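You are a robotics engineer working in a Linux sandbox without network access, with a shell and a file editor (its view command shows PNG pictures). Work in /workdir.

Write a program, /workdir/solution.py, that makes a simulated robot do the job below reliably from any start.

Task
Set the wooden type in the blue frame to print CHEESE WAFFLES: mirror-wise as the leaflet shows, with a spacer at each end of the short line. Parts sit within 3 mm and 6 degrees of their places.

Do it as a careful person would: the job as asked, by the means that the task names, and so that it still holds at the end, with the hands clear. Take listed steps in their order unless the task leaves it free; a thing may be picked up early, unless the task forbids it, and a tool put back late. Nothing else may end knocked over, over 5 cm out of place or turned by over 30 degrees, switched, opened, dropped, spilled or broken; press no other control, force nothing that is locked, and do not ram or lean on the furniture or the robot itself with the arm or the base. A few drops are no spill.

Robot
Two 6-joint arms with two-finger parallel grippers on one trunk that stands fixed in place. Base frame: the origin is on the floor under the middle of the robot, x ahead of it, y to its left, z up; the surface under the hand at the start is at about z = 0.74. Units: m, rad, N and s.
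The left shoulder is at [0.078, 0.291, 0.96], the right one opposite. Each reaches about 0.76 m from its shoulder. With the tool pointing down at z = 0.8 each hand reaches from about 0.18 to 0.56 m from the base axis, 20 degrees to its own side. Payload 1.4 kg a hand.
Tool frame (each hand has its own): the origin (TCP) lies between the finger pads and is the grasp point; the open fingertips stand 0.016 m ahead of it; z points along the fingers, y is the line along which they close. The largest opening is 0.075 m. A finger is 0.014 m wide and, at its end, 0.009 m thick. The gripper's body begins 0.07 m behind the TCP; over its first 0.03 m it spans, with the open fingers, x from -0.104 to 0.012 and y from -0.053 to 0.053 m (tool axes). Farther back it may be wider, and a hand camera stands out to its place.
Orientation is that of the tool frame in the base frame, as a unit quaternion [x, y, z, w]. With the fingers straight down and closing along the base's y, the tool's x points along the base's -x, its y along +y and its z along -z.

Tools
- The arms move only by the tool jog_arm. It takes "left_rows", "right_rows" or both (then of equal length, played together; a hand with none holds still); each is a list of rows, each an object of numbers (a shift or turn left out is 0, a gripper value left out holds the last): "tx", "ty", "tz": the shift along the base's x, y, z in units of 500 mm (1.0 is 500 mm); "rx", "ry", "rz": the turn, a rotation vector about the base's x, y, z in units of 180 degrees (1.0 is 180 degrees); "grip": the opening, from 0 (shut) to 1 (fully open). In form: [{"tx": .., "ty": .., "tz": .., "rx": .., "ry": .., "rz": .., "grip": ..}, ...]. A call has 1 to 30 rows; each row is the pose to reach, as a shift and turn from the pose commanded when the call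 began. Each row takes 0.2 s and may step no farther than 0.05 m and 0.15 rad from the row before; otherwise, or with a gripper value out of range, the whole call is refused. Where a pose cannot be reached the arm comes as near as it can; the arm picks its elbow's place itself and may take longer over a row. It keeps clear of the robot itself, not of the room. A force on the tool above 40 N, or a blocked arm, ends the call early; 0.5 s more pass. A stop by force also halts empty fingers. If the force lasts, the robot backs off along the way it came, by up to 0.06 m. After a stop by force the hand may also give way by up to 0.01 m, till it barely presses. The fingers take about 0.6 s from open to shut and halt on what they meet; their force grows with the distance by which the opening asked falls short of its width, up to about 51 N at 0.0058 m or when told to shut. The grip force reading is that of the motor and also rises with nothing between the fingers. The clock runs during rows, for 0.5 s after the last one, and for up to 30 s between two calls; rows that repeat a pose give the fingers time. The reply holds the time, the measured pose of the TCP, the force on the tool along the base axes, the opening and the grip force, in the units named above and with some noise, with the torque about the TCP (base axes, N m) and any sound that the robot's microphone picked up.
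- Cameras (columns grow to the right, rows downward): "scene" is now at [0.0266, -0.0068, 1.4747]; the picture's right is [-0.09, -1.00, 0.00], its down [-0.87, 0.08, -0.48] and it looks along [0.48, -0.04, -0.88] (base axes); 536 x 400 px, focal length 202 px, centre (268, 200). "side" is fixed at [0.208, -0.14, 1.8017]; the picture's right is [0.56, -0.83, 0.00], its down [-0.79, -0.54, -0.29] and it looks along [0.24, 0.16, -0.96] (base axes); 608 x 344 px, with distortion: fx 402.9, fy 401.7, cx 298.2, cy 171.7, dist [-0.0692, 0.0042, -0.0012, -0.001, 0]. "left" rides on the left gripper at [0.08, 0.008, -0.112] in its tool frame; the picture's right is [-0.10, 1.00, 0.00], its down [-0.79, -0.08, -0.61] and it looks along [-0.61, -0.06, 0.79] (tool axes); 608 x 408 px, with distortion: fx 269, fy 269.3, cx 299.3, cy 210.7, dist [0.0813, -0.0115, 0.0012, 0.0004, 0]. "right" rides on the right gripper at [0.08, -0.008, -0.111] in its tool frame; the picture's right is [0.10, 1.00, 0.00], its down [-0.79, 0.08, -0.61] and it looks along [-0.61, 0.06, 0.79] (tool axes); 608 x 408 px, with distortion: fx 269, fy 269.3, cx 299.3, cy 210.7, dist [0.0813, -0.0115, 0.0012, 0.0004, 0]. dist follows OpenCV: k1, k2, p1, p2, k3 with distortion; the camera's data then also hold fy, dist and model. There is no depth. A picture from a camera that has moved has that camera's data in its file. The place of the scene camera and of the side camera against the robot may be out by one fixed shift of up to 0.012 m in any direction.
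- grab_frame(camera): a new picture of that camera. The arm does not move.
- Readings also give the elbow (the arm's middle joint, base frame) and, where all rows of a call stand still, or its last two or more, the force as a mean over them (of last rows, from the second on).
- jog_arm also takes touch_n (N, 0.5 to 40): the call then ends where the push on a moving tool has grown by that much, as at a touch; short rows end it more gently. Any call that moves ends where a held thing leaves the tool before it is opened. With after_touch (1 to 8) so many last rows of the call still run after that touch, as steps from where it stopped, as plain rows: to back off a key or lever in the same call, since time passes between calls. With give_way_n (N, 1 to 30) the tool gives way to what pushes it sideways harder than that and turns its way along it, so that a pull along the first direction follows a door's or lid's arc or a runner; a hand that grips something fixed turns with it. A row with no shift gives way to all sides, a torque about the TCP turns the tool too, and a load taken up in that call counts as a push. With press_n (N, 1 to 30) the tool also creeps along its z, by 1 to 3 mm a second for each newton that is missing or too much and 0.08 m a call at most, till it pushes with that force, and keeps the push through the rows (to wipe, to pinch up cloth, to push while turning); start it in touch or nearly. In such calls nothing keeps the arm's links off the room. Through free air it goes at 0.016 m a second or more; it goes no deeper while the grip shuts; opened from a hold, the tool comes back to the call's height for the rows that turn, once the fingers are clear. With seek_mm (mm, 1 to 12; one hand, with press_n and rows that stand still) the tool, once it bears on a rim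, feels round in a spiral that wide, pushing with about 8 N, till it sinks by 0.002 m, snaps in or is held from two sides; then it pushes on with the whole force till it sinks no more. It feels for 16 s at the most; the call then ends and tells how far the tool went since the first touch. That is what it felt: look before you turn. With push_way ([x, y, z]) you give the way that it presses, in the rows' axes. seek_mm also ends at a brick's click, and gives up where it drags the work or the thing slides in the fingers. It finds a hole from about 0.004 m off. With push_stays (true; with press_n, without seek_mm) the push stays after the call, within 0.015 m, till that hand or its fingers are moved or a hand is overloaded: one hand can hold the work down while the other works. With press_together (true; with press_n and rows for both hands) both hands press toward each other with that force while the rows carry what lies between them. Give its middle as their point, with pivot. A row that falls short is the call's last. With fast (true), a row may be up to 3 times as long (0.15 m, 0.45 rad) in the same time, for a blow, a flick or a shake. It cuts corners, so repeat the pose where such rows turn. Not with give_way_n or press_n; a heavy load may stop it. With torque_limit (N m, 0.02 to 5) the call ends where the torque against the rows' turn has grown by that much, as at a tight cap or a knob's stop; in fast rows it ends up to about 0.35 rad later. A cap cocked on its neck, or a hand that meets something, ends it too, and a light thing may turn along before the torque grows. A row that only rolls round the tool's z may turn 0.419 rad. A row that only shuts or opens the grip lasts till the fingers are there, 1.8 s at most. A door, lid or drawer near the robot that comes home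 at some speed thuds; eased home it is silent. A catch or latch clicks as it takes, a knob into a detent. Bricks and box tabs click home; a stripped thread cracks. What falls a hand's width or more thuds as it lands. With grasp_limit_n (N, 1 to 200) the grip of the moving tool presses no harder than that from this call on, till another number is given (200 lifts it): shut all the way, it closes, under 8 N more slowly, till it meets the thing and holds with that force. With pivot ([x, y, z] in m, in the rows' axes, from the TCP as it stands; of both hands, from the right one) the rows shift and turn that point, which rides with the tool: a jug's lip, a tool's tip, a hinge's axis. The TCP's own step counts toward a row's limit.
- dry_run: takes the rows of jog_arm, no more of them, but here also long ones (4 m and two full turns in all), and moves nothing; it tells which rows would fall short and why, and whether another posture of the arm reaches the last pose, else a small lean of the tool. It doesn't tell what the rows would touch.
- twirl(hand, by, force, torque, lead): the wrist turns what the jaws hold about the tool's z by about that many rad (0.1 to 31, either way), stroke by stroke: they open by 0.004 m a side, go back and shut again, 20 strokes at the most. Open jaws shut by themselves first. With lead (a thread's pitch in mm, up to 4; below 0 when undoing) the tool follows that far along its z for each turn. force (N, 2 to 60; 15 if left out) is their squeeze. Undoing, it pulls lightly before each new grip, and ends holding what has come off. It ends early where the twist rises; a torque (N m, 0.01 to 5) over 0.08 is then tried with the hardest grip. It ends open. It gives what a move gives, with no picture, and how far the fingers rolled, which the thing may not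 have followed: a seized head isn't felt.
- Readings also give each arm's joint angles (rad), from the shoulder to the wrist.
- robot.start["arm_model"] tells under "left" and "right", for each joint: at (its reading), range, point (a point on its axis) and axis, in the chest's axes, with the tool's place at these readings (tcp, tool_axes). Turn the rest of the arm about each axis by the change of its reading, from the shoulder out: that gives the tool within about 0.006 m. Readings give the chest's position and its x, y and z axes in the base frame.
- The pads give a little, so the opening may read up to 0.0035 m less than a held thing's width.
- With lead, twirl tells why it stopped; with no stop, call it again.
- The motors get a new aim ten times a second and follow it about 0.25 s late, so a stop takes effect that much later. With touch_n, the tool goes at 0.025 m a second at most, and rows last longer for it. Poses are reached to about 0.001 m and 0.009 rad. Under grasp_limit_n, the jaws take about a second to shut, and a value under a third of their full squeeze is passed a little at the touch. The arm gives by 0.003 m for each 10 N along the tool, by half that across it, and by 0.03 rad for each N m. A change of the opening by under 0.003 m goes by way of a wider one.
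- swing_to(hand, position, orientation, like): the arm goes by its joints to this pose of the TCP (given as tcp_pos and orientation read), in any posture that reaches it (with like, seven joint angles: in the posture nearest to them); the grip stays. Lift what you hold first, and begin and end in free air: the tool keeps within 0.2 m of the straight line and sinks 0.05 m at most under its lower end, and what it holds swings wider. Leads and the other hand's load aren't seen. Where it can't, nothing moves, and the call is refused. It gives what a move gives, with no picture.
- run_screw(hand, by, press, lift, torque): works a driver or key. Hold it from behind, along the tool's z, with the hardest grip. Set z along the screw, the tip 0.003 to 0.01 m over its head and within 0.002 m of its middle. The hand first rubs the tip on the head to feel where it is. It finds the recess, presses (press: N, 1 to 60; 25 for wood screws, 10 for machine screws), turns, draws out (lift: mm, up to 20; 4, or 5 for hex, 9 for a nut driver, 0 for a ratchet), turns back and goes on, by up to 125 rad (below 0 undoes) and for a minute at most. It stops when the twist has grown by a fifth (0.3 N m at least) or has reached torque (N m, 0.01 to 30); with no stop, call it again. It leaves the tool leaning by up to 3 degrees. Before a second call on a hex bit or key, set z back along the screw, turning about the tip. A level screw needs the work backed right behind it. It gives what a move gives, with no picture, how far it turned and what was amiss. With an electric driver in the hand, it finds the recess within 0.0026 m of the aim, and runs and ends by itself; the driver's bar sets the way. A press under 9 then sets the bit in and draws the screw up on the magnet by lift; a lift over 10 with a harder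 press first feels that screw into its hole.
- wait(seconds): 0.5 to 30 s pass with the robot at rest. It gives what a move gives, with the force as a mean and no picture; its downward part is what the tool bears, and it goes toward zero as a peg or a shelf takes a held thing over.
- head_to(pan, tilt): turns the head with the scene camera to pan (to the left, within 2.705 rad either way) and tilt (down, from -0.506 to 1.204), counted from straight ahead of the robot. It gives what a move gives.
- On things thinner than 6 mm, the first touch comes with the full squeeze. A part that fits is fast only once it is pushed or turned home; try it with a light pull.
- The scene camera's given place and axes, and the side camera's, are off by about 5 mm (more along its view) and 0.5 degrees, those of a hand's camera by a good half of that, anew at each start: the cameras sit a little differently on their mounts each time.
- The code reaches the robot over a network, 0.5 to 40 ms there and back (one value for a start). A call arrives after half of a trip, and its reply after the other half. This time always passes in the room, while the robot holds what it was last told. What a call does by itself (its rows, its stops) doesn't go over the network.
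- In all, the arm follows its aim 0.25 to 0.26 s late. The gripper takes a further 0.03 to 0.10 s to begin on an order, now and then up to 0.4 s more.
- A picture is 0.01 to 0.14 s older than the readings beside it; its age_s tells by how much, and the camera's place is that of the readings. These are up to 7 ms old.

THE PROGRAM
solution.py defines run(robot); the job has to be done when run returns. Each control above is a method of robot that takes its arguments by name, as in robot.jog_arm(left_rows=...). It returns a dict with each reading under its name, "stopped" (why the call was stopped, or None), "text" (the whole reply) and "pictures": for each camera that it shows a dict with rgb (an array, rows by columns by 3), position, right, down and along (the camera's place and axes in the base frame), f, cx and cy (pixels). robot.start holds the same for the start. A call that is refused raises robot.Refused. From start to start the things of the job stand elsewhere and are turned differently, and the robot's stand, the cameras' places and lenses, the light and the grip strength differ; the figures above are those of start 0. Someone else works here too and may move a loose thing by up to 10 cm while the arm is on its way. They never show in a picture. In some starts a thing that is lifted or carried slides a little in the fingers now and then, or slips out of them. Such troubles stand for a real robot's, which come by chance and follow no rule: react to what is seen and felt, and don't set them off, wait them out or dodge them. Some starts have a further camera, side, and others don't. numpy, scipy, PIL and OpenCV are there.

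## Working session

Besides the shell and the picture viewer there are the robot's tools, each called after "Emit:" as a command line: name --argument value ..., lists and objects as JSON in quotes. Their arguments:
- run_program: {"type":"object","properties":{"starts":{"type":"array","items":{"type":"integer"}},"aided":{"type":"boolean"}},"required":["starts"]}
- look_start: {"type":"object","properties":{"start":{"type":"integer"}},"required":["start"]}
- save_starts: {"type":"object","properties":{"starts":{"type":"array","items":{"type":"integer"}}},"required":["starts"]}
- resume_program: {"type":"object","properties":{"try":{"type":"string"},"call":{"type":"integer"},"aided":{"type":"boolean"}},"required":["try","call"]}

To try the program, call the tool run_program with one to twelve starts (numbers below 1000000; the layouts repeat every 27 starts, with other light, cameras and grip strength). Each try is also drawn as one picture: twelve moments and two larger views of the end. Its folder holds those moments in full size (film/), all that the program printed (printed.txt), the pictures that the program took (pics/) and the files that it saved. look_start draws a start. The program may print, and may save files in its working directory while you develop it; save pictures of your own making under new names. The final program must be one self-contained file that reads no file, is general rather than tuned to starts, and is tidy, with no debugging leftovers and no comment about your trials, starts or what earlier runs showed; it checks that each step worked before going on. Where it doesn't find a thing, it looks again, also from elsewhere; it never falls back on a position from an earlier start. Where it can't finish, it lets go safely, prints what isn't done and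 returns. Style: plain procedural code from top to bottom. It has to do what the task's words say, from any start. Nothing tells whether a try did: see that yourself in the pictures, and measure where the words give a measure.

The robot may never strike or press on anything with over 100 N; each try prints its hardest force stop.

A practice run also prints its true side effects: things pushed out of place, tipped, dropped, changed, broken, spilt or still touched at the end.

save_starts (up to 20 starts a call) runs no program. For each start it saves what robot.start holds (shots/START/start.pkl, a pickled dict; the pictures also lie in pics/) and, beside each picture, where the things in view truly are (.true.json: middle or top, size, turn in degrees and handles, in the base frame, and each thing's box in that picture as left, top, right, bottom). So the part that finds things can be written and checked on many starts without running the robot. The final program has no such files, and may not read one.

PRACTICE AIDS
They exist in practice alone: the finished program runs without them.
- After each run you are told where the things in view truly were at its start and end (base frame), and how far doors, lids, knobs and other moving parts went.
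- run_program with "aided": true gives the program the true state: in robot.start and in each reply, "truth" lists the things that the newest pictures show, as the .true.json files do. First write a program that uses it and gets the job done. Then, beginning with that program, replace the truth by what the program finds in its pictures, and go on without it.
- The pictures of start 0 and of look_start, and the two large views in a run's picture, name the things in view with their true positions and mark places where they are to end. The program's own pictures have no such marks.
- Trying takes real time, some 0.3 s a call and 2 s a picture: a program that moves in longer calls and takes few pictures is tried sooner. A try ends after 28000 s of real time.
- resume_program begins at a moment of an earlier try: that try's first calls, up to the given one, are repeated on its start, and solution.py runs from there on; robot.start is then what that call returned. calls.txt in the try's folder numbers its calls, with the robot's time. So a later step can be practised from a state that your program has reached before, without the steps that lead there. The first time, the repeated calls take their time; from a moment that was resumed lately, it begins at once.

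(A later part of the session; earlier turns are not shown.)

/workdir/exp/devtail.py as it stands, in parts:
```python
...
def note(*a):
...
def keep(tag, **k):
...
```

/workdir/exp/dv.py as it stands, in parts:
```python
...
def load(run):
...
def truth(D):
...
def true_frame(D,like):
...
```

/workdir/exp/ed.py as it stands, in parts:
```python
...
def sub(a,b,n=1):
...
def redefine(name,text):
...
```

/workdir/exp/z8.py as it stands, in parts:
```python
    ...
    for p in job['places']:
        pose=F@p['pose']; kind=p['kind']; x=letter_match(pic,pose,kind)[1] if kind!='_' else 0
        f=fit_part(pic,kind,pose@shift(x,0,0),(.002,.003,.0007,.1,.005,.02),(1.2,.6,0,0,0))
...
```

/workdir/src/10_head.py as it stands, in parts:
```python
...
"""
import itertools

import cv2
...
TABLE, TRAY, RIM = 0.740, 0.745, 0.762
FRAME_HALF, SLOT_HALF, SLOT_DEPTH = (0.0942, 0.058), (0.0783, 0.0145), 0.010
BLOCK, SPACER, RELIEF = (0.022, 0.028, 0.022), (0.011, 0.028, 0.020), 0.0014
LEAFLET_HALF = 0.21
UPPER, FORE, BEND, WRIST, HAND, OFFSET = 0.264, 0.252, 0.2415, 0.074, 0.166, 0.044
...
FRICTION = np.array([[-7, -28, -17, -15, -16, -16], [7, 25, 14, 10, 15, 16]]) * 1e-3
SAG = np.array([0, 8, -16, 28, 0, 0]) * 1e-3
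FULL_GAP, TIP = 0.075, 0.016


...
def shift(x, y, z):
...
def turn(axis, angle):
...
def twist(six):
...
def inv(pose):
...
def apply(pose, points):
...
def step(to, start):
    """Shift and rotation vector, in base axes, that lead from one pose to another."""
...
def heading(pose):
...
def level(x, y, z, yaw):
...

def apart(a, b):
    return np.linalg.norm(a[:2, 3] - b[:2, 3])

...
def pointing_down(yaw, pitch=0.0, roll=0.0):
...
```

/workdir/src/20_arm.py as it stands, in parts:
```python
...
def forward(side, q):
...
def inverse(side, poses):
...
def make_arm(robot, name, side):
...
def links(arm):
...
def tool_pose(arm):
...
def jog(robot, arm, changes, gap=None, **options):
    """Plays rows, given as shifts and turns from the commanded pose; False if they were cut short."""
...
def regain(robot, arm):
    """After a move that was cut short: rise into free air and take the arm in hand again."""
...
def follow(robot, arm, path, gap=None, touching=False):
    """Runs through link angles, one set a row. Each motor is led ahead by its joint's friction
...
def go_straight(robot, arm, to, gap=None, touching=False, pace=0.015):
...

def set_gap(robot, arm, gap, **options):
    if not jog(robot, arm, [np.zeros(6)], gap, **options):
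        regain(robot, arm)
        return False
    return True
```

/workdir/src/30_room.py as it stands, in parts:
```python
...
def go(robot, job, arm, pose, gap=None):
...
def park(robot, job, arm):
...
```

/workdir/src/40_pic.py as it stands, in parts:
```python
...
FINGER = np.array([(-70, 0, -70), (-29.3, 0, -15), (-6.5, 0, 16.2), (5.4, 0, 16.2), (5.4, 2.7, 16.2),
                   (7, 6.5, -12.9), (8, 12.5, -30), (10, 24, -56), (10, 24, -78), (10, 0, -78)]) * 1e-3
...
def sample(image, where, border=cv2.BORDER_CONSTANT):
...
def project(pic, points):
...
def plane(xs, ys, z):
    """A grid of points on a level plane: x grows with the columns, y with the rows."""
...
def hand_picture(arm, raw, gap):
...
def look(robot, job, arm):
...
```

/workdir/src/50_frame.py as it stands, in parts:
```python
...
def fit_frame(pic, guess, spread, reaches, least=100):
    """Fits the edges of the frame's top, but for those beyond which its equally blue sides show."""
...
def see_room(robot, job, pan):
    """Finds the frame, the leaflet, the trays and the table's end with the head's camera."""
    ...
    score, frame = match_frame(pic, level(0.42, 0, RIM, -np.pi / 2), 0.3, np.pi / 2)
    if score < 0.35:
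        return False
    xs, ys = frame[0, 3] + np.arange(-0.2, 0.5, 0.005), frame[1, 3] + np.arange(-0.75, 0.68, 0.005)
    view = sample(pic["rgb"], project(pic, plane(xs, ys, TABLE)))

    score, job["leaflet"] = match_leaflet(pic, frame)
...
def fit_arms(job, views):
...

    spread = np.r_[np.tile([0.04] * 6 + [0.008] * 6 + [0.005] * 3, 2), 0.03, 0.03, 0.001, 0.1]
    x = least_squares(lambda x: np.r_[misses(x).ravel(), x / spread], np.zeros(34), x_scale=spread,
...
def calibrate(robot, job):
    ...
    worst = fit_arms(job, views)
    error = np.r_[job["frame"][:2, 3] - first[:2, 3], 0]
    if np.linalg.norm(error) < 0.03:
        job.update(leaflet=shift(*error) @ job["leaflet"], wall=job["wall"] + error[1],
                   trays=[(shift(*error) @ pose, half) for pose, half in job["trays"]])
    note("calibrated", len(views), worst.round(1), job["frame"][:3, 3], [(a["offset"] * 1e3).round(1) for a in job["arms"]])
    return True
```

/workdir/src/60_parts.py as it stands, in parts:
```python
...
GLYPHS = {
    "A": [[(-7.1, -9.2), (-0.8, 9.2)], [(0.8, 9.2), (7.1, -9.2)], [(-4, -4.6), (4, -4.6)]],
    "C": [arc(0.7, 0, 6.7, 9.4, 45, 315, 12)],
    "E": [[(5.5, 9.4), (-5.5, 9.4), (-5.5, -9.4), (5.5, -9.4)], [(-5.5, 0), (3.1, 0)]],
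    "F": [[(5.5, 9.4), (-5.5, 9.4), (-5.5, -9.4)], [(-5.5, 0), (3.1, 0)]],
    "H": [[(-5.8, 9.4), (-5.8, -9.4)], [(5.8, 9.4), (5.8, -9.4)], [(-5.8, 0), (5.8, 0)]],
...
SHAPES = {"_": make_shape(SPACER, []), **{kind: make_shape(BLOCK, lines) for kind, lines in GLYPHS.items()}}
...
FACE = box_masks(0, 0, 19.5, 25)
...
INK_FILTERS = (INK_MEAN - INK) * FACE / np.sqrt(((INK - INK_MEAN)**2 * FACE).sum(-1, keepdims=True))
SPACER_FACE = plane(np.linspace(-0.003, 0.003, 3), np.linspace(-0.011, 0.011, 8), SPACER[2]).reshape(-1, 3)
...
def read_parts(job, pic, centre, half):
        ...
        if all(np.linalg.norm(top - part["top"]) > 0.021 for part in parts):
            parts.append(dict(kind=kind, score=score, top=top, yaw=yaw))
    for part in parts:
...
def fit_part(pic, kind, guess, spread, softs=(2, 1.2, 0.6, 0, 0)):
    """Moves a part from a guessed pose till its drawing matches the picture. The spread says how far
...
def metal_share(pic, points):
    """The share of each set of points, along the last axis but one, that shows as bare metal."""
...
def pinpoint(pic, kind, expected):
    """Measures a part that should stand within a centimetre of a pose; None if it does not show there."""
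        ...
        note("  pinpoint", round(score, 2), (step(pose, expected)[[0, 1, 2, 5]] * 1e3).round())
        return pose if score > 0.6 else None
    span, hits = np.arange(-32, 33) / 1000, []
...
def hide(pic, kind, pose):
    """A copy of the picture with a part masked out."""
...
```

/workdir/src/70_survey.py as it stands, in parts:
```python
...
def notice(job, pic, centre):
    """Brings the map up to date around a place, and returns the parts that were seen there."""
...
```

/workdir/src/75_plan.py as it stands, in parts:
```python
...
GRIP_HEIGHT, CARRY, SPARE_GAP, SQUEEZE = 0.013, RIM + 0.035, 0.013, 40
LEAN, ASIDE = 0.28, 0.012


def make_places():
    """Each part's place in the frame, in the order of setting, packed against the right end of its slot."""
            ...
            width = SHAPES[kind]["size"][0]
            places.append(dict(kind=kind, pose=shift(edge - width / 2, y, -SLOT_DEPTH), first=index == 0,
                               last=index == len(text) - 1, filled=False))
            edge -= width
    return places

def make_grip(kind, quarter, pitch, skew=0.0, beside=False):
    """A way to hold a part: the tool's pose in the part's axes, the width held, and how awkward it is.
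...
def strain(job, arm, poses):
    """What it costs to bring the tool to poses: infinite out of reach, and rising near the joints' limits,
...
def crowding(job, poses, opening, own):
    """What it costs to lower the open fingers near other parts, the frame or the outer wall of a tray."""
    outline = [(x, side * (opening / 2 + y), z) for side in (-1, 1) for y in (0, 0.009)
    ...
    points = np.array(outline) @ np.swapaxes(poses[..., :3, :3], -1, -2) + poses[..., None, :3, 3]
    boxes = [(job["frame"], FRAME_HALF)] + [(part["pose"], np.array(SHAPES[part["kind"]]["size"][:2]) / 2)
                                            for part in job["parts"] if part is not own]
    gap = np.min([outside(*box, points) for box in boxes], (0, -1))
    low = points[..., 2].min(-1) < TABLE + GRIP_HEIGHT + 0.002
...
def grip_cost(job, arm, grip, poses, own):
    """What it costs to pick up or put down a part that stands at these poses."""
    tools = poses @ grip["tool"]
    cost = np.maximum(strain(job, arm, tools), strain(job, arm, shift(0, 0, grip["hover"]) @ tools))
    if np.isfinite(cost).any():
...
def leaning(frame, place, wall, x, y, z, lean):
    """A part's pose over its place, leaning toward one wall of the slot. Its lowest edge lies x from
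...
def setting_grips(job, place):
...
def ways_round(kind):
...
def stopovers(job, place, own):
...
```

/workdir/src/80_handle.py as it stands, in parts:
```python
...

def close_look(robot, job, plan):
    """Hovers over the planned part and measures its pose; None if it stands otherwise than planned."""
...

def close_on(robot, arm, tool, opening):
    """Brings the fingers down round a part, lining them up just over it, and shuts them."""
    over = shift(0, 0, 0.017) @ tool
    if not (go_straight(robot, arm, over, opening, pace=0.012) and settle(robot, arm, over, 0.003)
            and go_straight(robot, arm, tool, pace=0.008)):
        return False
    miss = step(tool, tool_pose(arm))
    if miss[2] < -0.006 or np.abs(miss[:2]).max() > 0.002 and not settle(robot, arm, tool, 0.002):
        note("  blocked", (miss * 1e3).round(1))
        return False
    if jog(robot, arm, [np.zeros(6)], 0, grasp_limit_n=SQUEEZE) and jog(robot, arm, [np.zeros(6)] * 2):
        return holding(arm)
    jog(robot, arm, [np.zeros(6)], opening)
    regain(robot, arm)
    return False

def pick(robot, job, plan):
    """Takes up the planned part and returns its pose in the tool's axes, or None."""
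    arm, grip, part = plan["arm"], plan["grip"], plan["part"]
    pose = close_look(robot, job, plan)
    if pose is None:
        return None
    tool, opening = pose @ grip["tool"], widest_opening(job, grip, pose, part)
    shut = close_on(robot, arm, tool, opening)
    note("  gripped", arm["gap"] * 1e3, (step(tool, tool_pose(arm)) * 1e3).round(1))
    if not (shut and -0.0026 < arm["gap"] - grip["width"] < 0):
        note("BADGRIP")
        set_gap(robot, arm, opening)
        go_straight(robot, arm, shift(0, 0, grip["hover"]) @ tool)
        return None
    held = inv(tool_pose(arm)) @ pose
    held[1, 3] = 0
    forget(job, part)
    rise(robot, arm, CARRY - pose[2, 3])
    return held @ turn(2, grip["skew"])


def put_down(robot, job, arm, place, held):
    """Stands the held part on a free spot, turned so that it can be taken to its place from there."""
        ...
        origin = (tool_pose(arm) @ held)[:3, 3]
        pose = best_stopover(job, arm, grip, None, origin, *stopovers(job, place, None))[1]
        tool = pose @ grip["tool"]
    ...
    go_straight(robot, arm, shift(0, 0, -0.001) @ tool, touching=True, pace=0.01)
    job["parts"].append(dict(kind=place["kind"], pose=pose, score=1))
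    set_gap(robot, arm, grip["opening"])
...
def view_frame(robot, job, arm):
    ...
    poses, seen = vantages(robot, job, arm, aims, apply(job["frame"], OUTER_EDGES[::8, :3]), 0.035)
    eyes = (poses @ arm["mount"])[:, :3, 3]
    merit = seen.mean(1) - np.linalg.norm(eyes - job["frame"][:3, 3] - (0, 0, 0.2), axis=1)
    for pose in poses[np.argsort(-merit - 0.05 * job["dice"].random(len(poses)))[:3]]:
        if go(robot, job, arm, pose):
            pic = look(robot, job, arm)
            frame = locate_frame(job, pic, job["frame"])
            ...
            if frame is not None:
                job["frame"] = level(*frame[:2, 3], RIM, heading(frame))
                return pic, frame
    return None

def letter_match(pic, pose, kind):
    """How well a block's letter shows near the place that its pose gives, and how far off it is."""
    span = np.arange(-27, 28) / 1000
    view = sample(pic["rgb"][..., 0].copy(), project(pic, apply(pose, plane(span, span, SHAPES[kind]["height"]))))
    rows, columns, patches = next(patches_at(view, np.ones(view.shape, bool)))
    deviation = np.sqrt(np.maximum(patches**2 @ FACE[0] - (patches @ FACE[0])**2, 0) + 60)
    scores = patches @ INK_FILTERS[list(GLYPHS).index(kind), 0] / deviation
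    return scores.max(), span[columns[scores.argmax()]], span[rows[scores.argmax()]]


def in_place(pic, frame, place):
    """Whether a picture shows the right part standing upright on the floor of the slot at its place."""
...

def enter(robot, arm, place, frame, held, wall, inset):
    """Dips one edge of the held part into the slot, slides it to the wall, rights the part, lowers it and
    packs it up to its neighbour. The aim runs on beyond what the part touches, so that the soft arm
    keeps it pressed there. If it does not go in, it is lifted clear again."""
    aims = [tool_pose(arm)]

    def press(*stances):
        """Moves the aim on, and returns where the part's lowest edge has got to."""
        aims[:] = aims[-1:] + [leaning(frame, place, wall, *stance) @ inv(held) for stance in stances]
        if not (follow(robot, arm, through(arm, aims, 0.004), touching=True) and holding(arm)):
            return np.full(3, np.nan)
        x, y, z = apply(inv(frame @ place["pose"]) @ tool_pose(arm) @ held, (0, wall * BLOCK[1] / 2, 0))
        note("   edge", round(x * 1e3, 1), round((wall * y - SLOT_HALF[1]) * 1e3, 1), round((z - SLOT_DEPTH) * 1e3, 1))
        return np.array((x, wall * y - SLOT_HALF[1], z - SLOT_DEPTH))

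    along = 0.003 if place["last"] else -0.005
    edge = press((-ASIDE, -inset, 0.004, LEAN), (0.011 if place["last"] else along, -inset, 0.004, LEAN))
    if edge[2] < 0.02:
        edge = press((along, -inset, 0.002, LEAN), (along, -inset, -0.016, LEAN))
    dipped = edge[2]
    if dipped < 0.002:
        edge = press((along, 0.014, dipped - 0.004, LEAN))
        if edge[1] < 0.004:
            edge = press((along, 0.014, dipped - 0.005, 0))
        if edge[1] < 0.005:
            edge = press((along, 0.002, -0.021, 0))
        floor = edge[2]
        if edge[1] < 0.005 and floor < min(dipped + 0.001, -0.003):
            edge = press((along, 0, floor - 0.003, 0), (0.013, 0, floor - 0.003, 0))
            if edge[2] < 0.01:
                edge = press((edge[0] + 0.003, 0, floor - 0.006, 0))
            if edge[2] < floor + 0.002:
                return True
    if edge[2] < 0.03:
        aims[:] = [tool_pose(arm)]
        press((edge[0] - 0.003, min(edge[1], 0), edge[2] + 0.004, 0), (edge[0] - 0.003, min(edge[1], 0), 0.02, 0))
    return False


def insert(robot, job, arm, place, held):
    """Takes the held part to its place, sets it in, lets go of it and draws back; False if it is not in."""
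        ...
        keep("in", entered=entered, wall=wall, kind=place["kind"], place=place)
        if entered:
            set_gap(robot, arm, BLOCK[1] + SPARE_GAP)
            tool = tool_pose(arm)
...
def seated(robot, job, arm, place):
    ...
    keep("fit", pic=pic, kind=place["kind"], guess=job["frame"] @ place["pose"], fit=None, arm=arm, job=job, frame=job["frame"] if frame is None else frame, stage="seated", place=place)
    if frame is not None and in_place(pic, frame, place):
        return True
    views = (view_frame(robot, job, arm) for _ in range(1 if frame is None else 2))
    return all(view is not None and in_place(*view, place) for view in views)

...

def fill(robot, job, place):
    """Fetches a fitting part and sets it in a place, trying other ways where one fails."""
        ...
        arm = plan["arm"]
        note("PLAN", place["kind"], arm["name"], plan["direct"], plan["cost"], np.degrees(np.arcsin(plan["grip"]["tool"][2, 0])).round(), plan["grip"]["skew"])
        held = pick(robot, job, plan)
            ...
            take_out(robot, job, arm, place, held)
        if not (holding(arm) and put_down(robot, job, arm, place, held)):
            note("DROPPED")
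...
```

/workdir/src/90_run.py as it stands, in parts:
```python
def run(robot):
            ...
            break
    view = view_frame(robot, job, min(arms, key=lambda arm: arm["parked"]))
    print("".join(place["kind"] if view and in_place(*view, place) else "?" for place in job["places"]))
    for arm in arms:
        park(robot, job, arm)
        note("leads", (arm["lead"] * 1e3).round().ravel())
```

View /workdir/view/a.png

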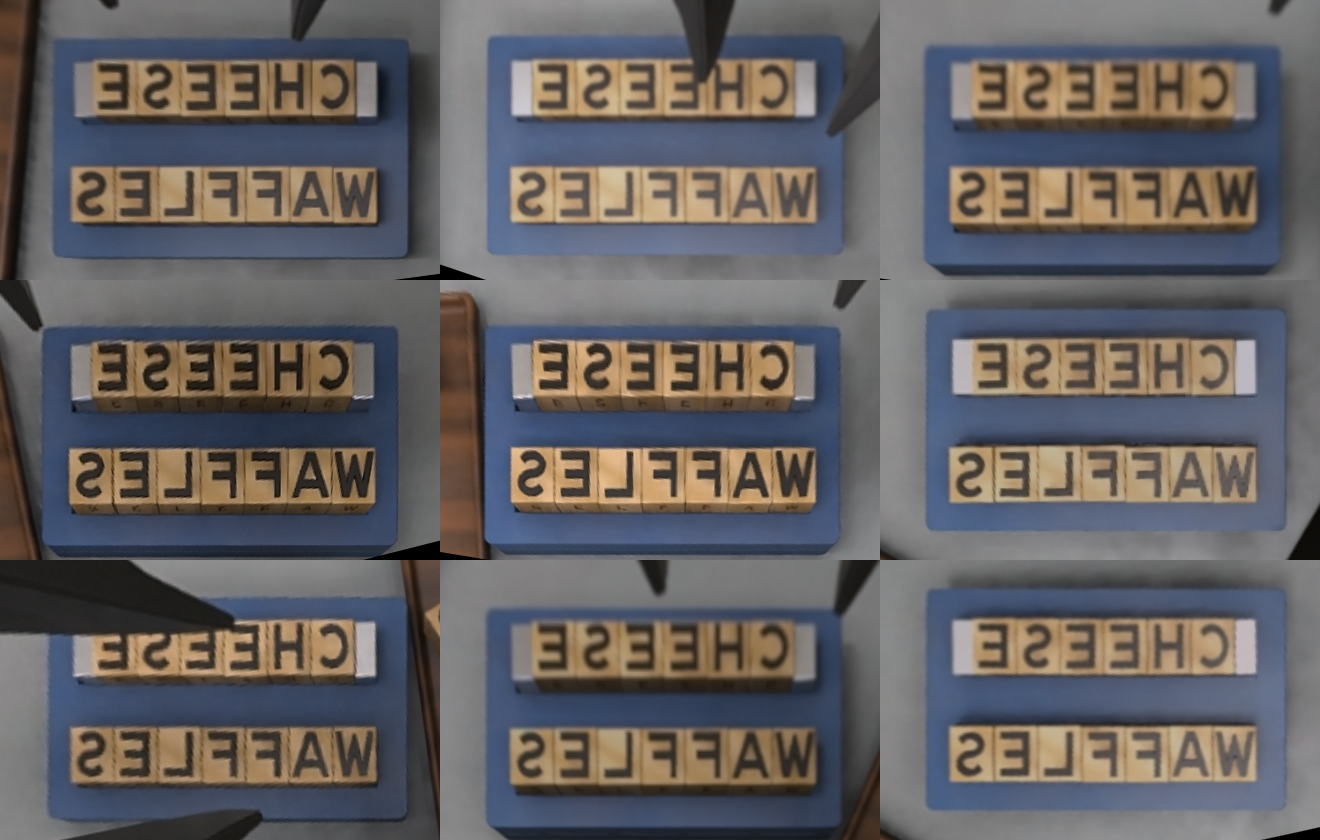

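```bash
cd /workdir && cp -r src src_016 && cat exp/ed.py
PYTHONPATH=exp python3 - <<'EOF'
from ed import *
# ---- head / arm
sub('''SAG = np.array([0, 8, -16, 28, 0, 0]) * 1e-3
''','''SAG = np.array([0, 8, -16, 28, 0, 0]) * 1e-3
STIFFNESS = np.array([80, 80, 80, 10, 10, 10])
''')
sub('''def set_gap(robot, arm, gap, **options):
    if not jog(robot, arm, [np.zeros(6)], gap, **options):
        regain(robot, arm)
        return False
    return True
''','''def relax(robot, arm):
    """Takes back the aim to where the arm stands, so that it neither presses nor creeps."""
    return follow(robot, arm, [links(arm)], touching=True)


def pushing(arm, pose, force):
    """The aim at which the soft arm, when something holds it at a pose, pushes there with a force."""
    side, q = arm["side"], inverse(arm["side"], pose)
    tips = np.array([apply(forward(side, q + nudge), (0, 0, TIP)) for nudge in np.eye(7, 6, -1) * 1e-5])
    return forward(side, q + (tips[1:] - tips[0]) / 1e-5 @ force / STIFFNESS)


def set_gap(robot, arm, gap):
    if not jog(robot, arm, [np.zeros(6)], gap):
        regain(robot, arm)
''')
# ---- calibration
sub('''    if score < 0.35:
        return False
    xs, ys =''','''    if score < 0.35:
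        return False
    fit = fit_frame(pic, frame, (0.004, 0.004, 1e-4, 1e-4, 1e-4, 0.03), (2, 2, 2), 45)
    frame = levelled(pose @ fit["pose"], RIM) if fit else frame
    xs, ys =''')
sub('''def apart(a, b):''','''def levelled(pose, z):
    return level(*pose[:2, 3], z, heading(pose))


def apart(a, b):''')
sub("0.03, 0.03, 0.001, 0.1]","0.008, 0.007, 0.001, 0.007]")
sub('''    error = np.r_[job["frame"][:2, 3] - first[:2, 3], 0]
    if np.linalg.norm(error) < 0.03:
        job.update(leaflet=shift(*error) @ job["leaflet"], wall=job["wall"] + error[1],
                   trays=[(shift(*error) @ pose, half) for pose, half in job["trays"]])
''','''    if apart(job["frame"], first) < 0.045:
        error, sideways = job["frame"] @ inv(first), job["frame"][1, 3] - first[1, 3]
        job.update(leaflet=error @ job["leaflet"], wall=job["wall"] + sideways, left=job["left"] + sideways,
                   trays=[(error @ pose, half) for pose, half in job["trays"]])
''')
sub('''job["frame"] = level(*frame[:2, 3], RIM, heading(frame))
                return''','''job["frame"] = levelled(frame, RIM)
                return''')
sub('''job["frame"] = level(*frame[:2, 3], RIM, heading(frame))
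        entered''','''job["frame"] = levelled(frame, RIM)
        entered''')
# ---- doubt
sub('''parts.append(dict(kind=kind, score=score, top=top, yaw=yaw))''','''doubt = np.interp(score, (0.66, 0.7, 0.85), (15, 0.6, 0))
            parts.append(dict(kind=kind, score=score, doubt=doubt, top=top, yaw=yaw))''')
sub("return pose if score > 0.6 else None","return pose if score > 0.62 else None")
sub('''pose=pose, score=1))''','''pose=pose, score=1, doubt=0))''')
# ---- grips
redefine('make_grip','''def make_grip(kind, quarter, pitch, skew=0.0, roll=0.0, short=0.0, beside=False):
    """A way to hold a part: the tool's pose in the part's axes, the width held, and how awkward it is.
    With a neighbour beside its place, the fingers are drawn away from the part's right face; at the
    end of the arm's reach they stop short of its middle."""
    width, depth, _ = SHAPES[kind]["size"]
    held, other = (width, depth) if quarter % 2 else (depth, width)
    yaw, flat = quarter * np.pi / 2 + skew, pitch < -0.6
    tool = pointing_down(yaw, pitch, roll)
    pad = apply(tool, PAD)
    rise = GRIP_HEIGHT - 0.004 * (flat and not roll) - pad[:, 2].min()
    pad = pad[pad[:, 2] + rise < BLOCK[2] + 0.001]
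    middle = (pad.min(0) + pad.max(0)) / 2 + short * turn(2, yaw)[:3, 0]
    shy = max(pad[:, 0].max() - middle[0] + 0.0018 - width / 2, 0) * beside
    tool = shift(-middle[0] - shy, -middle[1], rise) @ tool
    hover = shift(0, 0, 0.05 if flat else 0.055 + 0.03 * max(-pitch - 0.3, 0)) @ tool @ shift(0, 0, -0.015 * flat)
    cost = (abs(pitch) * (0.7 if pitch < 0 else 1) + 2 * abs(skew) + 4 * skew**2 + 3.5 * abs(roll) + 60 * shy
            + short * (100 + 600 * abs(skew)) + 0.1 * (quarter % 2))
    return dict(tool=tool, hover=hover, width=held, axis=1 - quarter % 2, flat=flat, cost=cost,
                opening=held * np.cos(skew) + other * abs(np.sin(skew)) + SPARE_GAP + 0.012 * abs(roll))


def fetching_grips(kind):
    """The grips with which a part can be taken from an awkward place to a better one."""
    skews = np.arange(-4, 5) * 0.175
    stances = list(itertools.product(range(4), (0.3, 0, -0.2, -0.4, -0.55, -0.68, -0.78, -0.86, -0.93), skews,
                                     (0, -0.16, 0.16, -0.32, 0.32)))
    stances += itertools.product(range(4), (-0.86, -0.93), skews, (0,), (0.005, 0.01, 0.015))
    return [make_grip(kind, *stance) for stance in stances]


def squared(held, axis):
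    """A part's pose in the tool's axes once the pads have turned it square to them and centred it."""
    across = held[:3, axis] * np.sign(held[1, axis])
    spin = np.cross(across, (0, 1, 0)) / np.sinc(np.arccos(min(across[1], 1)) / np.pi)
    centre = apply(held, (0, 0, GRIP_HEIGHT + 0.004))
    return shift(*centre * (1, 0, 1)) @ twist(np.r_[0, 0, 0, spin]) @ shift(*-centre) @ held''')
sub('''LEAN, ASIDE = 0.28, 0.012
''','''LEAN, ASIDE = 0.28, 0.012
PAD = np.concatenate([np.linspace(FINGER[i], FINGER[j], 40) * (1, 0, 1) for i, j in ((2, 1), (3, 5))])
''')
sub('''"""What it costs to lower the open fingers near other parts, the frame or the outer wall of a tray."""''','''"""What it costs to lower the open fingers near other parts, the frame, the leaflet or a tray's outer wall."""''')
sub('''    boxes = [(job["frame"], FRAME_HALF)] + [(part["pose"], np.array(SHAPES[part["kind"]]["size"][:2]) / 2)
                                            for part in job["parts"] if part is not own]
''','''    boxes = [(job["frame"], FRAME_HALF), (job["leaflet"] @ shift(0.08, 0, 0), (0.07, LEAFLET_HALF))]
    boxes += [(part["pose"], np.array(SHAPES[part["kind"]]["size"][:2]) / 2) for part in job["parts"] if part is not own]
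''')
sub('''strain(job, arm, shift(0, 0, grip["hover"]) @ tools))''','''strain(job, arm, poses @ grip["hover"]))''')
redefine('choose','''def fetching_plans(job, place, part):
    """Ways to take a part to a stopover, from which a new grip gets it to its place."""
    grips, plans = fetching_grips(place["kind"]), []
    poses, onward = stopovers(job, place, part)
    tools = part["pose"] @ np.array([grip["tool"] for grip in grips])
    for arm in job["arms"]:
        least = strain(job, arm, tools) + [grip["cost"] for grip in grips]
        costs = {i: grips[i]["cost"] + grip_cost(job, arm, grips[i], part["pose"][None], part)[0]
                 for i in np.argsort(least)[:120] if np.isfinite(least[i])}
        for i in sorted(costs, key=costs.get)[:4]:
            carried = carrying(squared(inv(grips[i]["tool"]), grips[i]["axis"]), grips[i]["width"])
            rest = best_stopover(job, arm, carried, part, part["pose"], poses, onward)[0]
            plans.append(dict(cost=0.8 + costs[i] + rest, arm=arm, grip=grips[i], part=part, pose=part["pose"], direct=False))
    return plans


def choose(job, place):
    """The cheapest way to get a fitting part to a place: at once, or by a stopover and a new grip."""
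    def total(plan):
        return plan["cost"] + plan["part"]["doubt"]

    parts, plans = [part for part in job["parts"] if part["kind"] == place["kind"]], []
    for (cost, arm, grip), part, yaw in itertools.product(setting_grips(job, place), parts, ways_round(place["kind"])):
        pose = part["pose"] @ turn(2, yaw)
        plans.append(dict(cost=cost + grip_cost(job, arm, grip, pose[None], part)[0],
                          arm=arm, grip=grip, part=part, pose=pose, direct=True))
    for part in sorted(parts, key=lambda part: part["doubt"]):
        if min(map(total, plans), default=np.inf) > 1 + part["doubt"]:
            plans += fetching_plans(job, place, part)
    return min([plan for plan in plans if np.isfinite(plan["cost"])], key=total, default=None)''')
redefine('best_stopover','''def carrying(held, gap):
    """The grip in which a part is being held."""
    return dict(tool=inv(held), hover=shift(0, 0, 0.05) @ inv(held), opening=gap + SPARE_GAP)


def best_stopover(job, arm, grip, own, origin, poses, onward):
    """The best pose in which to put down a part that is held in this way, and its cost. Where none can be
    reached, it is the pose from which the part came."""
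    poses, onward = np.r_[[origin], poses], np.r_[30, np.minimum(onward, 20)]
    cost = grip_cost(job, arm, grip, poses, own) + onward + np.linalg.norm((poses - origin)[:, :3, 3], axis=1)
    return cost.min(), poses[cost.argmin()]''')
# ---- picking
redefine('close_look','''def lookout(job, arm, grip, pose):
    """Where to look at a part from: just over it. A hand that lies flat is rolled so that its camera comes up."""
    hover = pose @ grip["hover"]
    if not grip["flat"]:
        return hover
    poses = np.array([hover @ shift(-OFFSET, 0, 0) @ turn(2, roll) @ shift(OFFSET, 0, 0) for roll in (0, -0.8, 0.8, -1.25, 1.25)])
    return poses[(strain(job, arm, poses) + crowding(dict(job, parts=[]), poses, FULL_GAP, None) + (3, 1, 1, 0, 0)).argmin()]


def close_look(robot, job, plan):
    """Hovers over the planned part and measures its pose; None if it stands otherwise than planned."""
    arm, grip, part, pose = plan["arm"], plan["grip"], plan["part"], plan["pose"]
    if not go(robot, job, arm, lookout(job, arm, grip, pose), widest_opening(job, grip, pose, part)):
        return None
    pic = look(robot, job, arm)
    forget(job, part)
    others = notice(job, pic, pose[:2, 3])
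    seen = pinpoint(pic, part["kind"], pose)
    keep("fit", pic=pic, kind=part["kind"], guess=pose, fit=None if seen is None else dict(pose=seen), arm=arm, job=job, stage="hover")
    if seen is None:
        note("not seen", part["kind"], pose[:3, 3])
        if not any(other["kind"] == part["kind"] and apart(other["pose"], pose) < 0.11 and other["doubt"] < 1 for other in others):
            find_again(robot, job, pose)
        return None
    job["parts"] = [other for other in job["parts"] if apart(other["pose"], seen) > 0.016]
    part.update(pose=levelled(seen, pose[2, 3]), score=1.3)
    job["parts"].append(part)
    if apart(seen, pose) > 0.015 or seen[:3, 0] @ pose[:3, 0] < np.cos(0.25):
        return None
    return seen if np.isfinite(grip_cost(job, arm, grip, part["pose"][None], part)[0]) else None''')
redefine('close_on','''def close_on(robot, arm, tool, opening):
    """Brings the fingers down round a part, lining them up just over it, and shuts them."""
    over = shift(0, 0, 0.017) @ tool
    if not (go_straight(robot, arm, over, opening, pace=0.012) and settle(robot, arm, over, 0.003)
            and go_straight(robot, arm, tool, pace=0.008)):
        return False
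    if step(tool, tool_pose(arm))[2] < -0.007 or not (settle(robot, arm, tool, 0.002) and relax(robot, arm)):
        note("  blocked", (step(tool, tool_pose(arm)) * 1e3).round(1))
        return False
    if jog(robot, arm, [np.zeros(6)], 0, grasp_limit_n=SQUEEZE) and jog(robot, arm, [np.zeros(6)] * 2):
        return holding(arm)
    jog(robot, arm, [np.zeros(6)], opening)
    regain(robot, arm)
    return False''')
redefine('pick','''def pick(robot, job, plan):
    """Takes up the planned part and returns its pose in the tool's axes, or None."""
    arm, grip, part = plan["arm"], plan["grip"], plan["part"]
    pose = close_look(robot, job, plan)
    if pose is None or grip["flat"] and not go_straight(robot, arm, pose @ grip["hover"]):
        return None
    tool, opening = pose @ grip["tool"], widest_opening(job, grip, pose, part)
    shut = close_on(robot, arm, tool, opening)
    note("  gripped", arm["gap"] * 1e3, (step(tool, tool_pose(arm)) * 1e3).round(1))
    square = -0.0026 < arm["gap"] - grip["width"] < 0
    aslant = 0 <= arm["gap"] - grip["width"] < grip["opening"] - grip["width"] - SPARE_GAP + 0.002
    if not (shut and (square or aslant and not plan["direct"])):
        note("BADGRIP")
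        set_gap(robot, arm, opening)
        go_straight(robot, arm, pose @ grip["hover"])
        return None
    held = inv(tool_pose(arm)) @ pose
    forget(job, part)
    go_straight(robot, arm, shift(0, 0, CARRY - pose[2, 3]) @ tool_pose(arm) @ shift(0, 0, -0.015 * grip["flat"]))
    return squared(held, grip["axis"]) if square else held''')
redefine('put_down','''def put_down(robot, job, arm, place, held, origin):
    """Stands the held part on a free spot, turned so that it can be taken to its place from there."""
    grip = carrying(held, arm["gap"])
    for _ in range(4):
        pose = best_stopover(job, arm, grip, None, origin, *stopovers(job, place, None))[1]
        tool = pose @ grip["tool"]
        if go(robot, job, arm, shift(0, 0, CARRY - pose[2, 3]) @ tool) and holding(arm):
            notice(job, hide(look(robot, job, arm), place["kind"], tool_pose(arm) @ held), pose[:2, 3])
            if all(apart(part["pose"], pose) > 0.04 or part["doubt"] > 1 for part in job["parts"]):
                break
        else:
            job["failed"].append((arm["side"], tool))
        if not holding(arm):
            return False
    go_straight(robot, arm, shift(0, 0, -0.002) @ tool, touching=True, pace=0.01)
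    note("  put", (step(tool, tool_pose(arm)) * 1e3).round(1), pose[:3, 3])
    job["parts"].append(dict(kind=place["kind"], pose=levelled(tool_pose(arm) @ held, pose[2, 3]), score=1, doubt=0))
    relax(robot, arm)
    set_gap(robot, arm, grip["opening"])
    rise(robot, arm, 0.05)
    return True''')
sub('''put_down(robot, job, arm, place, held)):''','''put_down(robot, job, arm, place, held, plan["part"]["pose"])):''')
sub('''np.degrees(np.arcsin(plan["grip"]["tool"][2, 0])).round(), plan["grip"]["skew"])''','''np.degrees(np.arcsin(plan["grip"]["tool"][2, :2])).round(), plan["grip"]["cost"], plan["pose"][:2, 3])''')
EOF
```

```text
import glob
def sub(a,b,n=1):
    fs=[f for f in glob.glob('/workdir/src/*.py') if a in open(f).read()]
    assert len(fs)==1,(len(fs),a); s=open(fs[0]).read(); assert n==0 or s.count(a)==1,(s.count(a),a); open(fs[0],'w').write(s.replace(a,b))
def redefine(name,text):
    import re
    for f in glob.glob('/workdir/src/*.py'):
        s=open(f).read(); m=re.search(r'^def '+name+r'\(.*?\n(?=\n\n|\Z)',s,re.S|re.M)
        if m:
            rest=s[m.end():]
            open(f,'w').write(s[:m.start()]+(text.strip('\n')+'\n'+rest if text else rest.lstrip('\n'))); return
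    raise KeyError(name)
```

```bash
cd /workdir && PYTHONPATH=exp python3 - <<'EOF'
from ed import *
redefine('enter','''def enter(robot, arm, place, frame, held, wall, inset):
    """Dips one edge of the held part into the slot, slides it to the wall, rights the part, lowers it and
    packs it up to its neighbour, pressing lightly on what guides it. If it does not go in, it is lifted clear."""
    aims = [tool_pose(arm)]

    def aim(x, y, z, lean, along=0.0, to_wall=0.0, down=0.0):
        force = frame[:3, :3] @ (along, wall * to_wall, -down)
        return pushing(arm, leaning(frame, place, wall, x, y, z, lean) @ inv(held), force)

    def press(*further):
        """Moves on through further aims, and returns where the part's lowest edge has got to."""
        aims[:] = aims[-1:] + list(further)
        if not (follow(robot, arm, through(arm, aims, 0.004), touching=True) and holding(arm)):
            return np.full(3, np.nan)
        x, y, z = apply(inv(frame @ place["pose"]) @ tool_pose(arm) @ held, (0, wall * BLOCK[1] / 2, 0))
        note("   edge", round(x * 1e3, 1), round((wall * y - SLOT_HALF[1]) * 1e3, 1), round((z - SLOT_DEPTH) * 1e3, 1))
        return np.array((x, wall * y - SLOT_HALF[1], z - SLOT_DEPTH))

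    x, guide = (0.001, 0.7) if place["last"] else (-0.005, 0)
    edge = press(aim(-ASIDE, -inset, 0.004, LEAN), aim(x, -inset, 0.004, LEAN), aim(x, -inset, 0.004, LEAN, 2 * guide))
    if edge[2] < 0.02:
        edge = press(aim(x, -inset, -0.009, LEAN, guide), aim(x, -inset, -0.009, LEAN, guide, 0, 1.5))
    dipped = edge[2]
    if dipped < 0.002:
        edge = press(aim(x, 0, dipped - 0.001, LEAN, guide, 1.8, 1.3))
        if edge[1] < 0.004:
            edge = press(aim(x, 0.001, dipped - 0.002, 0, guide, 1.6, 1.3))
        if edge[1] < 0.005:
            edge = press(aim(x, 0, -0.012, 0, guide, 0.3, 2.5))
        _, y, floor = edge
        if y < 0.005 and floor < min(dipped + 0.0015, -0.003):
            edge = press(aim(x, y, floor, 0, guide, 0, 0.8), aim(0.001, y, floor, 0, 2, 0, 0.8))
            if edge[2] < 0.01:
                edge = press(aim(edge[0], y, floor, 0, 0.5, 0, 2))
            if edge[2] < floor + 0.002:
                return True
    if edge[2] < 0.03:
        aims[:], x, y = [tool_pose(arm)], edge[0] - 0.002, min(edge[1], 0)
        press(aim(x, y, edge[2] + 0.004, 0), aim(x, y, 0.02, 0))
    return False''')
sub('''        if entered:
            set_gap(''','''        if entered and relax(robot, arm):
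            set_gap(''')
redefine('letter_match','''def letter_match(pic, pose, kind):
    """How well a block's letter shows near the place that its pose gives, and how far off it is."""
    span = np.arange(-27, 28) / 1000
    view = sample(pic["rgb"][..., 0].copy(), project(pic, apply(pose, plane(span, span, SHAPES[kind]["height"]))))
    ink, mean, square = (cv2.matchTemplate(image, np.float32(weights.reshape(37, 37)), cv2.TM_CCORR) for image, weights in
                         ((view, INK_FILTERS[list(GLYPHS).index(kind), 0]), (view, FACE[0]), (view**2, FACE[0])))
    scores = cv2.resize(ink / np.sqrt(np.maximum(square - mean**2, 0) + 60), None, fx=5, fy=5, interpolation=cv2.INTER_LANCZOS4)
    row, column = np.unravel_index(scores.argmax(), scores.shape)
    return scores.max(), (column - 47) * 0.0002, (row - 47) * 0.0002''')
redefine('in_place','''def standing_off(pic, frame, place):
    """How far across its slot the top of a place's part stands from the middle; None if a picture does
    not show the right part at that place."""
    kind, pose = place["kind"], frame @ place["pose"]
    if kind == "_":
        fit = fit_part(pic, kind, pose, (0.002, 0.003, 0.0007, 0.1, 0.005, 0.02), (2, 1.2, 0.6, 0, 0, 0))
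        x, y, _ = apply(inv(pose) @ fit["pose"], (0, 0, SPACER[2])) if fit else (1, 1, 1)
        score = metal_share(pic, apply(pose, SPACER_FACE + (x, 0, 0))[None])[0] - 0.1
    else:
        score, x, y = letter_match(pic, pose, kind)
    note("  in place", kind, round(score, 2), round(x * 1e3, 1), round(y * 1e3, 1))
    return y if score > 0.75 and -0.0055 < x < 0.0035 and abs(y) < 0.003 else None''')
sub('''    if frame is not None and in_place(pic, frame, place):
        return True''','''    if frame is not None and standing_off(pic, frame, place) is not None:
        return True''')
sub("view is not None and in_place(*view, place) for","view is not None and standing_off(*view, place) is not None for")
sub('''    eyes = (poses @ arm["mount"])[:, :3, 3]
    merit = seen.mean(1) - np.linalg.norm(eyes - job["frame"][:3, 3] - (0, 0, 0.2), axis=1)
''','''    eyes = apply(inv(job["frame"]), (poses @ arm["mount"])[:, :3, 3])
    merit = seen.mean(1) - np.linalg.norm((eyes - (0, 0, 0.2)) * (0.7, 1.5, 1), axis=1)
''')
sub('''        if go(robot, job, arm, pose):
            pic = look''','''        if go(robot, job, arm, pose, None if holding(arm) else FULL_GAP):
            pic = look''')
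sub('''def fill(robot, job, place):''','''def tamp(robot, job, arm, frame, place, off):
    """Presses with the shut fingers on the raised side of a part that is wedged at a slant in its slot."""
    to_end = 0.003 * np.sign(place["pose"][0, 3]) * (place["kind"] == "_")
    top = frame @ place["pose"] @ shift(to_end, -0.004 * np.sign(off), SHAPES[place["kind"]]["height"])
    stances = list(itertools.product(np.arange(8) * np.pi / 4, (0, -0.15, -0.3, -0.45, 0.15, 0.3)))
    tools = np.array([top @ pointing_down(*stance) @ shift(0, 0, -TIP) for stance in stances])
    costs = np.maximum(strain(job, arm, tools), strain(job, arm, shift(0, 0, 0.035) @ tools)) + np.abs(stances)[:, 1]
    tool = tools[costs.argmin()]
    high, over = shift(0, 0, 0.035) @ tool, shift(0, 0, 0.01) @ tool
    if costs.min() < np.inf and go(robot, job, arm, high, 0) and go_straight(robot, arm, over) and settle(robot, arm, over, 0.002):
        follow(robot, arm, through(arm, [over, shift(0, 0, -0.003) @ tool, pushing(arm, tool, (0, 0, -4.5))], 0.004), touching=True)
        note("  tamped", place["kind"], (step(tool, tool_pose(arm)) * 1e3).round(1))
        relax(robot, arm)
        go_straight(robot, arm, high)


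def proof(robot, job):
    """Looks the set type over, presses down what stands at a slant, and returns the places that are not right."""
    arm = next(arm for arm in job["arms"] if arm["side"] * job["frame"][1, 3] >= 0)
    places = faulty = [place for place in job["places"] if place["filled"]]
    for last in (False, False, False, True):
        view = view_frame(robot, job, arm) if places else None
        if view is None:
            continue
        offs = np.array([standing_off(*view, place) for place in places], float)
        offs -= np.median(offs[np.isfinite(offs)]) if np.isfinite(offs).sum() > 4 else 0
        note("PROOF", (offs * 1e3).round(1))
        faulty = [place for place, off in zip(places, offs) if not abs(off) < (0.0015 if last else 0.001)]
        if not faulty or last:
            break
        for place, off in zip(places, offs):
            if abs(off) >= 0.001:
                tamp(robot, job, arm, job["frame"], place, off)
    return [place for place in job["places"] if not place["filled"] or any(place is other for other in faulty)]


def fill(robot, job, place):''')
sub("def tamp(robot, job, arm, frame, place, off):","def tamp(robot, job, arm, place, off):")
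sub('''top = frame @ place["pose"] @ shift(to_end''','''top = job["frame"] @ place["pose"] @ shift(to_end''')
sub('''tamp(robot, job, arm, job["frame"], place, off)''','''tamp(robot, job, arm, place, off)''')
sub('''    view = view_frame(robot, job, min(arms, key=lambda arm: arm["parked"]))
    print("".join(place["kind"] if view and in_place(*view, place) else "?" for place in job["places"]))
    for arm in arms:
        park(robot, job, arm)
        note("leads", (arm["lead"] * 1e3).round().ravel())
''','''    job["failed"] = []
    faulty = proof(robot, job)
    for arm in arms:
        if not arm["parked"]:
            park(robot, job, arm)
    if faulty:
        print("Not set, or not seen to sit right:", ", ".join(place["name"] for place in faulty))
    else:
        print("Both lines are set.")
''')
sub('''            places.append(dict(kind=kind, pose=shift(edge - width / 2, y, -SLOT_DEPTH), first=index == 0,
                               last=index == len(text) - 1, filled=False))''','''            places.append(dict(kind=kind, pose=shift(edge - width / 2, y, -SLOT_DEPTH), first=index == 0,
                               last=index == len(text) - 1, filled=False,
                               name=f"{'spacer' if kind == '_' else kind} (place {index + 1} of {text.strip('_')})"))''')
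EOF
cd exp && cat > t_plan.py <<'EOF'
from dv import *
class R:
    def head_to(s,**k): pass
    def grab_frame(s,camera): return dict(pictures=dict(scene=s.p))
def mkjob(s):
    r=R(); D=pickle.load(open(f'../runs/007_start{s}/log.pkl','rb')); r.p=D['scene']; r.start=START
    job=dict(arms=[make_arm(r,'left',1),make_arm(r,'right',-1)],parts=[],failed=[]); see_room(r,job,0)
    e=true_frame(dict(start_no=s),job['frame'])@inv(job['frame'])
    job.update(frame=e@job['frame'],leaflet=e@job['leaflet'],trays=[(e@p,h) for p,h in job['trays']])
    job['parts']=[dict(kind=k,pose=P,score=.95,doubt=0) for k,P in truth(dict(start_no=s))]
    return job
START=load('008_start5')['start']
if __name__=='__main__':
  for s in map(int,sys.argv[1:]):
    job=mkjob(s); out=[]; t0=time.time()
    for place in make_places():
        txt=place['kind']+':'
        for n in range(3):
            p=choose(job,place)
            if p is None: txt+='NONE'; break
            g=p['grip']; T=g['tool']; sk=np.degrees(np.arctan2(T[0,1],T[1,1])); sk=(sk+45)%90-45; ro=np.degrees(np.arcsin(T[2,1]))
            txt+=f"{p['arm']['name'][0]}{np.degrees(np.arcsin(T[2,0])):.0f}"+(f"s{sk:.0f}" if abs(sk)>1 else '')+(f"r{ro:.0f}" if abs(ro)>1 else '')+(f"({p['cost']:.1f})" if p['cost']>1.5 else '')
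            if g['flat']:
                V=lookout(job,p['arm'],g,p['pose'])@p['arm']['mount']; pic=hand_picture(p['arm'],START['pictures']['left'],.06); pic['pose']=V
                u=project(pic,apply(p['pose'],SHAPES['E']['corners'])); d=V[:3,3]-apply(p['pose'],(0,0,.022))
                txt+=f"[{u.mean(0).round()} free{sample(pic['free'],u[None]).mean():.1f} el{np.degrees(np.arcsin(d[2]/np.linalg.norm(d))):.0f}]"
            if p['direct']: job['parts']=[q for q in job['parts'] if q is not p['part']]; break
            p['part']['pose']=best_stopover(job,p['arm'],carrying(squared(inv(T),g['axis']),g['width']),p['part'],p['pose'],*stopovers(job,place,p['part']))[1]; txt+='>'
        out.append(txt)
    print(s,round(time.time()-t0),' '.join(out))
EOF
time python3 t_plan.py 4 5 9 10 12 15 16 22
```

```text
4 12 _:r9 C:r0 H:r0 E:r0 E:l-16 S:r-8 E:l-11>r-16 _:l-39s12r-14(4.6)[[199. 159.] free1.0 el38]>r-24 W:l0 A:l0 F:l0 F:r-24 L:r-16 E:l0>l-8 S:r-24
5 28 _:l-8 C:r-16 H:r-16 E:l-16 E:r-24 S:r0 E:l0r9(1.6)>l0 _:r17 W:r-39s-12r14(3.7)[[400. 159.] free1.0 el38]>l-8 A:l-11>l0 F:l0 F:r-8 L:r0 E:r0r18(4.1)>r9 S:r0(1.5)>r17
9 27 _:r0 C:l-45(3.4)[[417. 159.] free1.0 el43]>r-16 H:r-32(1.5)>r-16 E:r-24 E:r9 S:r-24 E:l0(1.7)>l-24 _:l-45(2.9)[[417. 159.] free1.0 el43]>l-24 W:r0 A:l-45(2.3)[[417. 159.] free1.0 el43]>r-16 F:r0 F:l-23(1.6)>l-24 L:r-32(1.6)>r-8 E:l-32>l-16 S:r-23>r-16
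10 28 _:r0 C:r-32(1.5)>r0 H:r-16 E:r-16 E:l0>r-16 S:r-8 E:l0>r-16 _:l-24 W:l-49s-24r12(8.1)[[185. 194.] free1.0 el51]>r-16 A:l-45(2.3)[[417. 159.] free1.0 el43]>r0 F:r-24 F:r-23>r0 L:r0 E:r-32(1.7)>r0 S:r-32>r0
12 59 _:r-24 C:r-32s-10r16(2.9)>r-24 H:r-24 E:l17(3.6) E:l0(3.2)>l17(2.4) S:r0(3.6)>l17(2.7) E:l-39(4.4)[[408. 158.] free1.0 el46]>l17(2.1) _:l-24(3.0) W:r0>r-8 A:l-45(2.7)[[417. 159.] free1.0 el43]>r-16 F:l-16 F:r-32(1.7)>r-24 L:r0(1.5)>l-24 E:r-45s-10(3.8)[[407. 180.] free1.0 el46]>l0 S:l-45(2.9)[[192. 180.] free1.0 el46]>l0
15 37 _:r0 C:r0 H:r-24 E:r9 E:l0(1.7)>r-24 S:r-39s6r-7(3.5)[[399. 183.] free0.9 el54]>r-24 E:l0(2.3)>r-24 _:l0(3.9)>r-24(2.7) W:r-32(1.6)>r0 A:l0>r-24 F:r0 F:r-32>r0 L:r-8 E:r-39(2.4)[[398. 177.] free1.0 el48]>r-8 S:r-49s7r-6(3.3)[[413. 186.] free1.0 el48]>r-16
16 31 _:l-11>r17 C:r9 H:r0 E:l0 E:l0 S:r0 E:r0>r0 _:r0r-18(3.9)>r0 W:l0(4.2)>r17(3.3) A:r17 F:r9 F:l-23>r0 L:r0 E:r0r9(3.6)>r0 S:r-16
22 27 _:r0 C:r-8 H:r-39(2.4)[[398. 177.] free1.0 el48]>r0 E:r0 E:r0 S:r0 E:l0>r0 _:l-39s-10(2.8)[[408. 158.] free1.0 el46]>r0 W:r-39s6r-7(2.6)[[399. 183.] free0.9 el54]>r0 A:r-39s-6r7(2.8)[[399. 166.] free1.0 el44]>r0 F:r0 F:l0>r-8 L:r-32>r0 E:l-11>r0 S:r-8
real	4m18.293s
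user	3m42.113s
sys	0m1.082s
```

```bash
cd /workdir && PYTHONPATH=exp python3 - <<'EOF'
from ed import *
redefine('make_grip','''def make_grip(kind, quarter, pitch, yaw=0.0, roll=0.0, short=0.0, beside=False):
    """A way to hold a part: the tool's pose in the part's axes, the width held, and how awkward it is.
    With a neighbour beside its place, the fingers are drawn away from the part's right face; at the
    end of the arm's reach they stop short of its middle."""
    size, axis, flat = SHAPES[kind]["size"], 1 - quarter % 2, pitch < -0.6
    facing = turn(2, quarter * np.pi / 2 + yaw)
    tool = facing @ pointing_down(0, pitch, roll)
    closing = np.abs(tool[:3, 1])
    skew, opening = np.arctan2(closing[1 - axis], closing[axis]), closing @ (*size[:2], 0.012) + SPARE_GAP
    lowest, highest = 0.005 + closing[2] * (opening / 2 + 0.003), size[2] - 0.007 - closing[2] * size[axis] / 2
    height = np.median([lowest, highest, GRIP_HEIGHT - 0.004 * flat])
    pad = apply(tool, PAD)
    rise = height - pad[:, 2].min()
    pad = pad[pad[:, 2] + rise < BLOCK[2] + 0.001]
    middle = (pad.min(0) + pad.max(0)) / 2 + short * facing[:3, 0]
    shy = max(pad[:, 0].max() - middle[0] + 0.0018 - size[0] / 2, 0) * beside
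    tool = shift(-middle[0] - shy, -middle[1], rise) @ tool
    hover = shift(0, 0, 0.05 if flat else 0.055 + 0.03 * max(-pitch - 0.3, 0)) @ tool @ shift(0, 0, -0.015 * flat)
    cost = (abs(pitch) * (0.7 if pitch < 0 else 1) + 2 * skew + 4 * skew**2 + 3.5 * abs(roll) + 60 * shy
            + 300 * max(lowest - highest, 0) + short * (100 + 600 * skew) + 0.1 * (quarter % 2))
    return dict(tool=tool, hover=hover, width=size[axis], axis=axis, flat=flat, opening=opening, cost=cost)''')
redefine('fetching_grips','''def fetching_grips(kind):
    """The grips with which a part can be taken from an awkward place to a better one."""
    yaws = np.arange(-4, 5) * 0.175
    stances = list(itertools.product(range(4), (0.3, 0, -0.2, -0.4, -0.55, -0.68, -0.78, -0.86, -0.93), yaws,
                                     (0, -0.16, 0.16, -0.32, 0.32)))
    stances += itertools.product(range(4), (-0.86, -0.93), yaws, (0,), (0.005, 0.01, 0.015))
    return [make_grip(kind, *stance) for stance in stances]''')
sub('''def fetching_grips(kind):''','''@functools.lru_cache(None)
def fetching_grips(kind):''')
sub('''import itertools
''','''import functools
import itertools
''')
sub("np.argsort(least)[:120]","np.argsort(least)[:60]")
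EOF
cd exp; time python3 t_plan.py 4 5 10 16 
```

```text
4 10 _:r9 C:r0 H:r0 E:r0 E:l-16 S:r-8 E:l-11>r-16 _:l-39s2r-14(5.5)[[199. 164.] free1.0 el37]>r-24 W:l0 A:l0 F:l0 F:r-24 L:r-16 E:l0>l-8 S:r-24
5 19 _:l-8 C:r-16 H:r-16 E:l-16 E:r-24 S:r0 E:l0r9(1.6)>l0 _:r17 W:l0r-18(4.0)>l-8 A:l-11>l0 F:l0 F:r-8 L:r0 E:r0r18(4.8)>r9 S:r0(1.5)>r17
10 23 _:r0 C:r-32(1.5)>r0 H:r-16 E:r-16 E:l0>r-16 S:r-8 E:l0>r-16 _:l-24 W:l-49s-24r12(10.8)[[185. 196.] free1.0 el50]>r0 A:l-45(2.3)[[417. 159.] free1.0 el43]>r0 F:r-24 F:r-23>r0 L:r0 E:r-32(1.7)>r0 S:r-32>r0
16 26 _:l-11>r17 C:r9 H:r0 E:l0 E:l0 S:r0 E:r0>r0 _:r17s-3r-9(4.3)>r0 W:l0(4.2)>r17(3.3) A:r17 F:r9 F:l-23>r0 L:r0 E:r-32r-16(3.6)>r0 S:r-16
real	1m22.812s
user	1m14.435s
sys	0m1.057s
```

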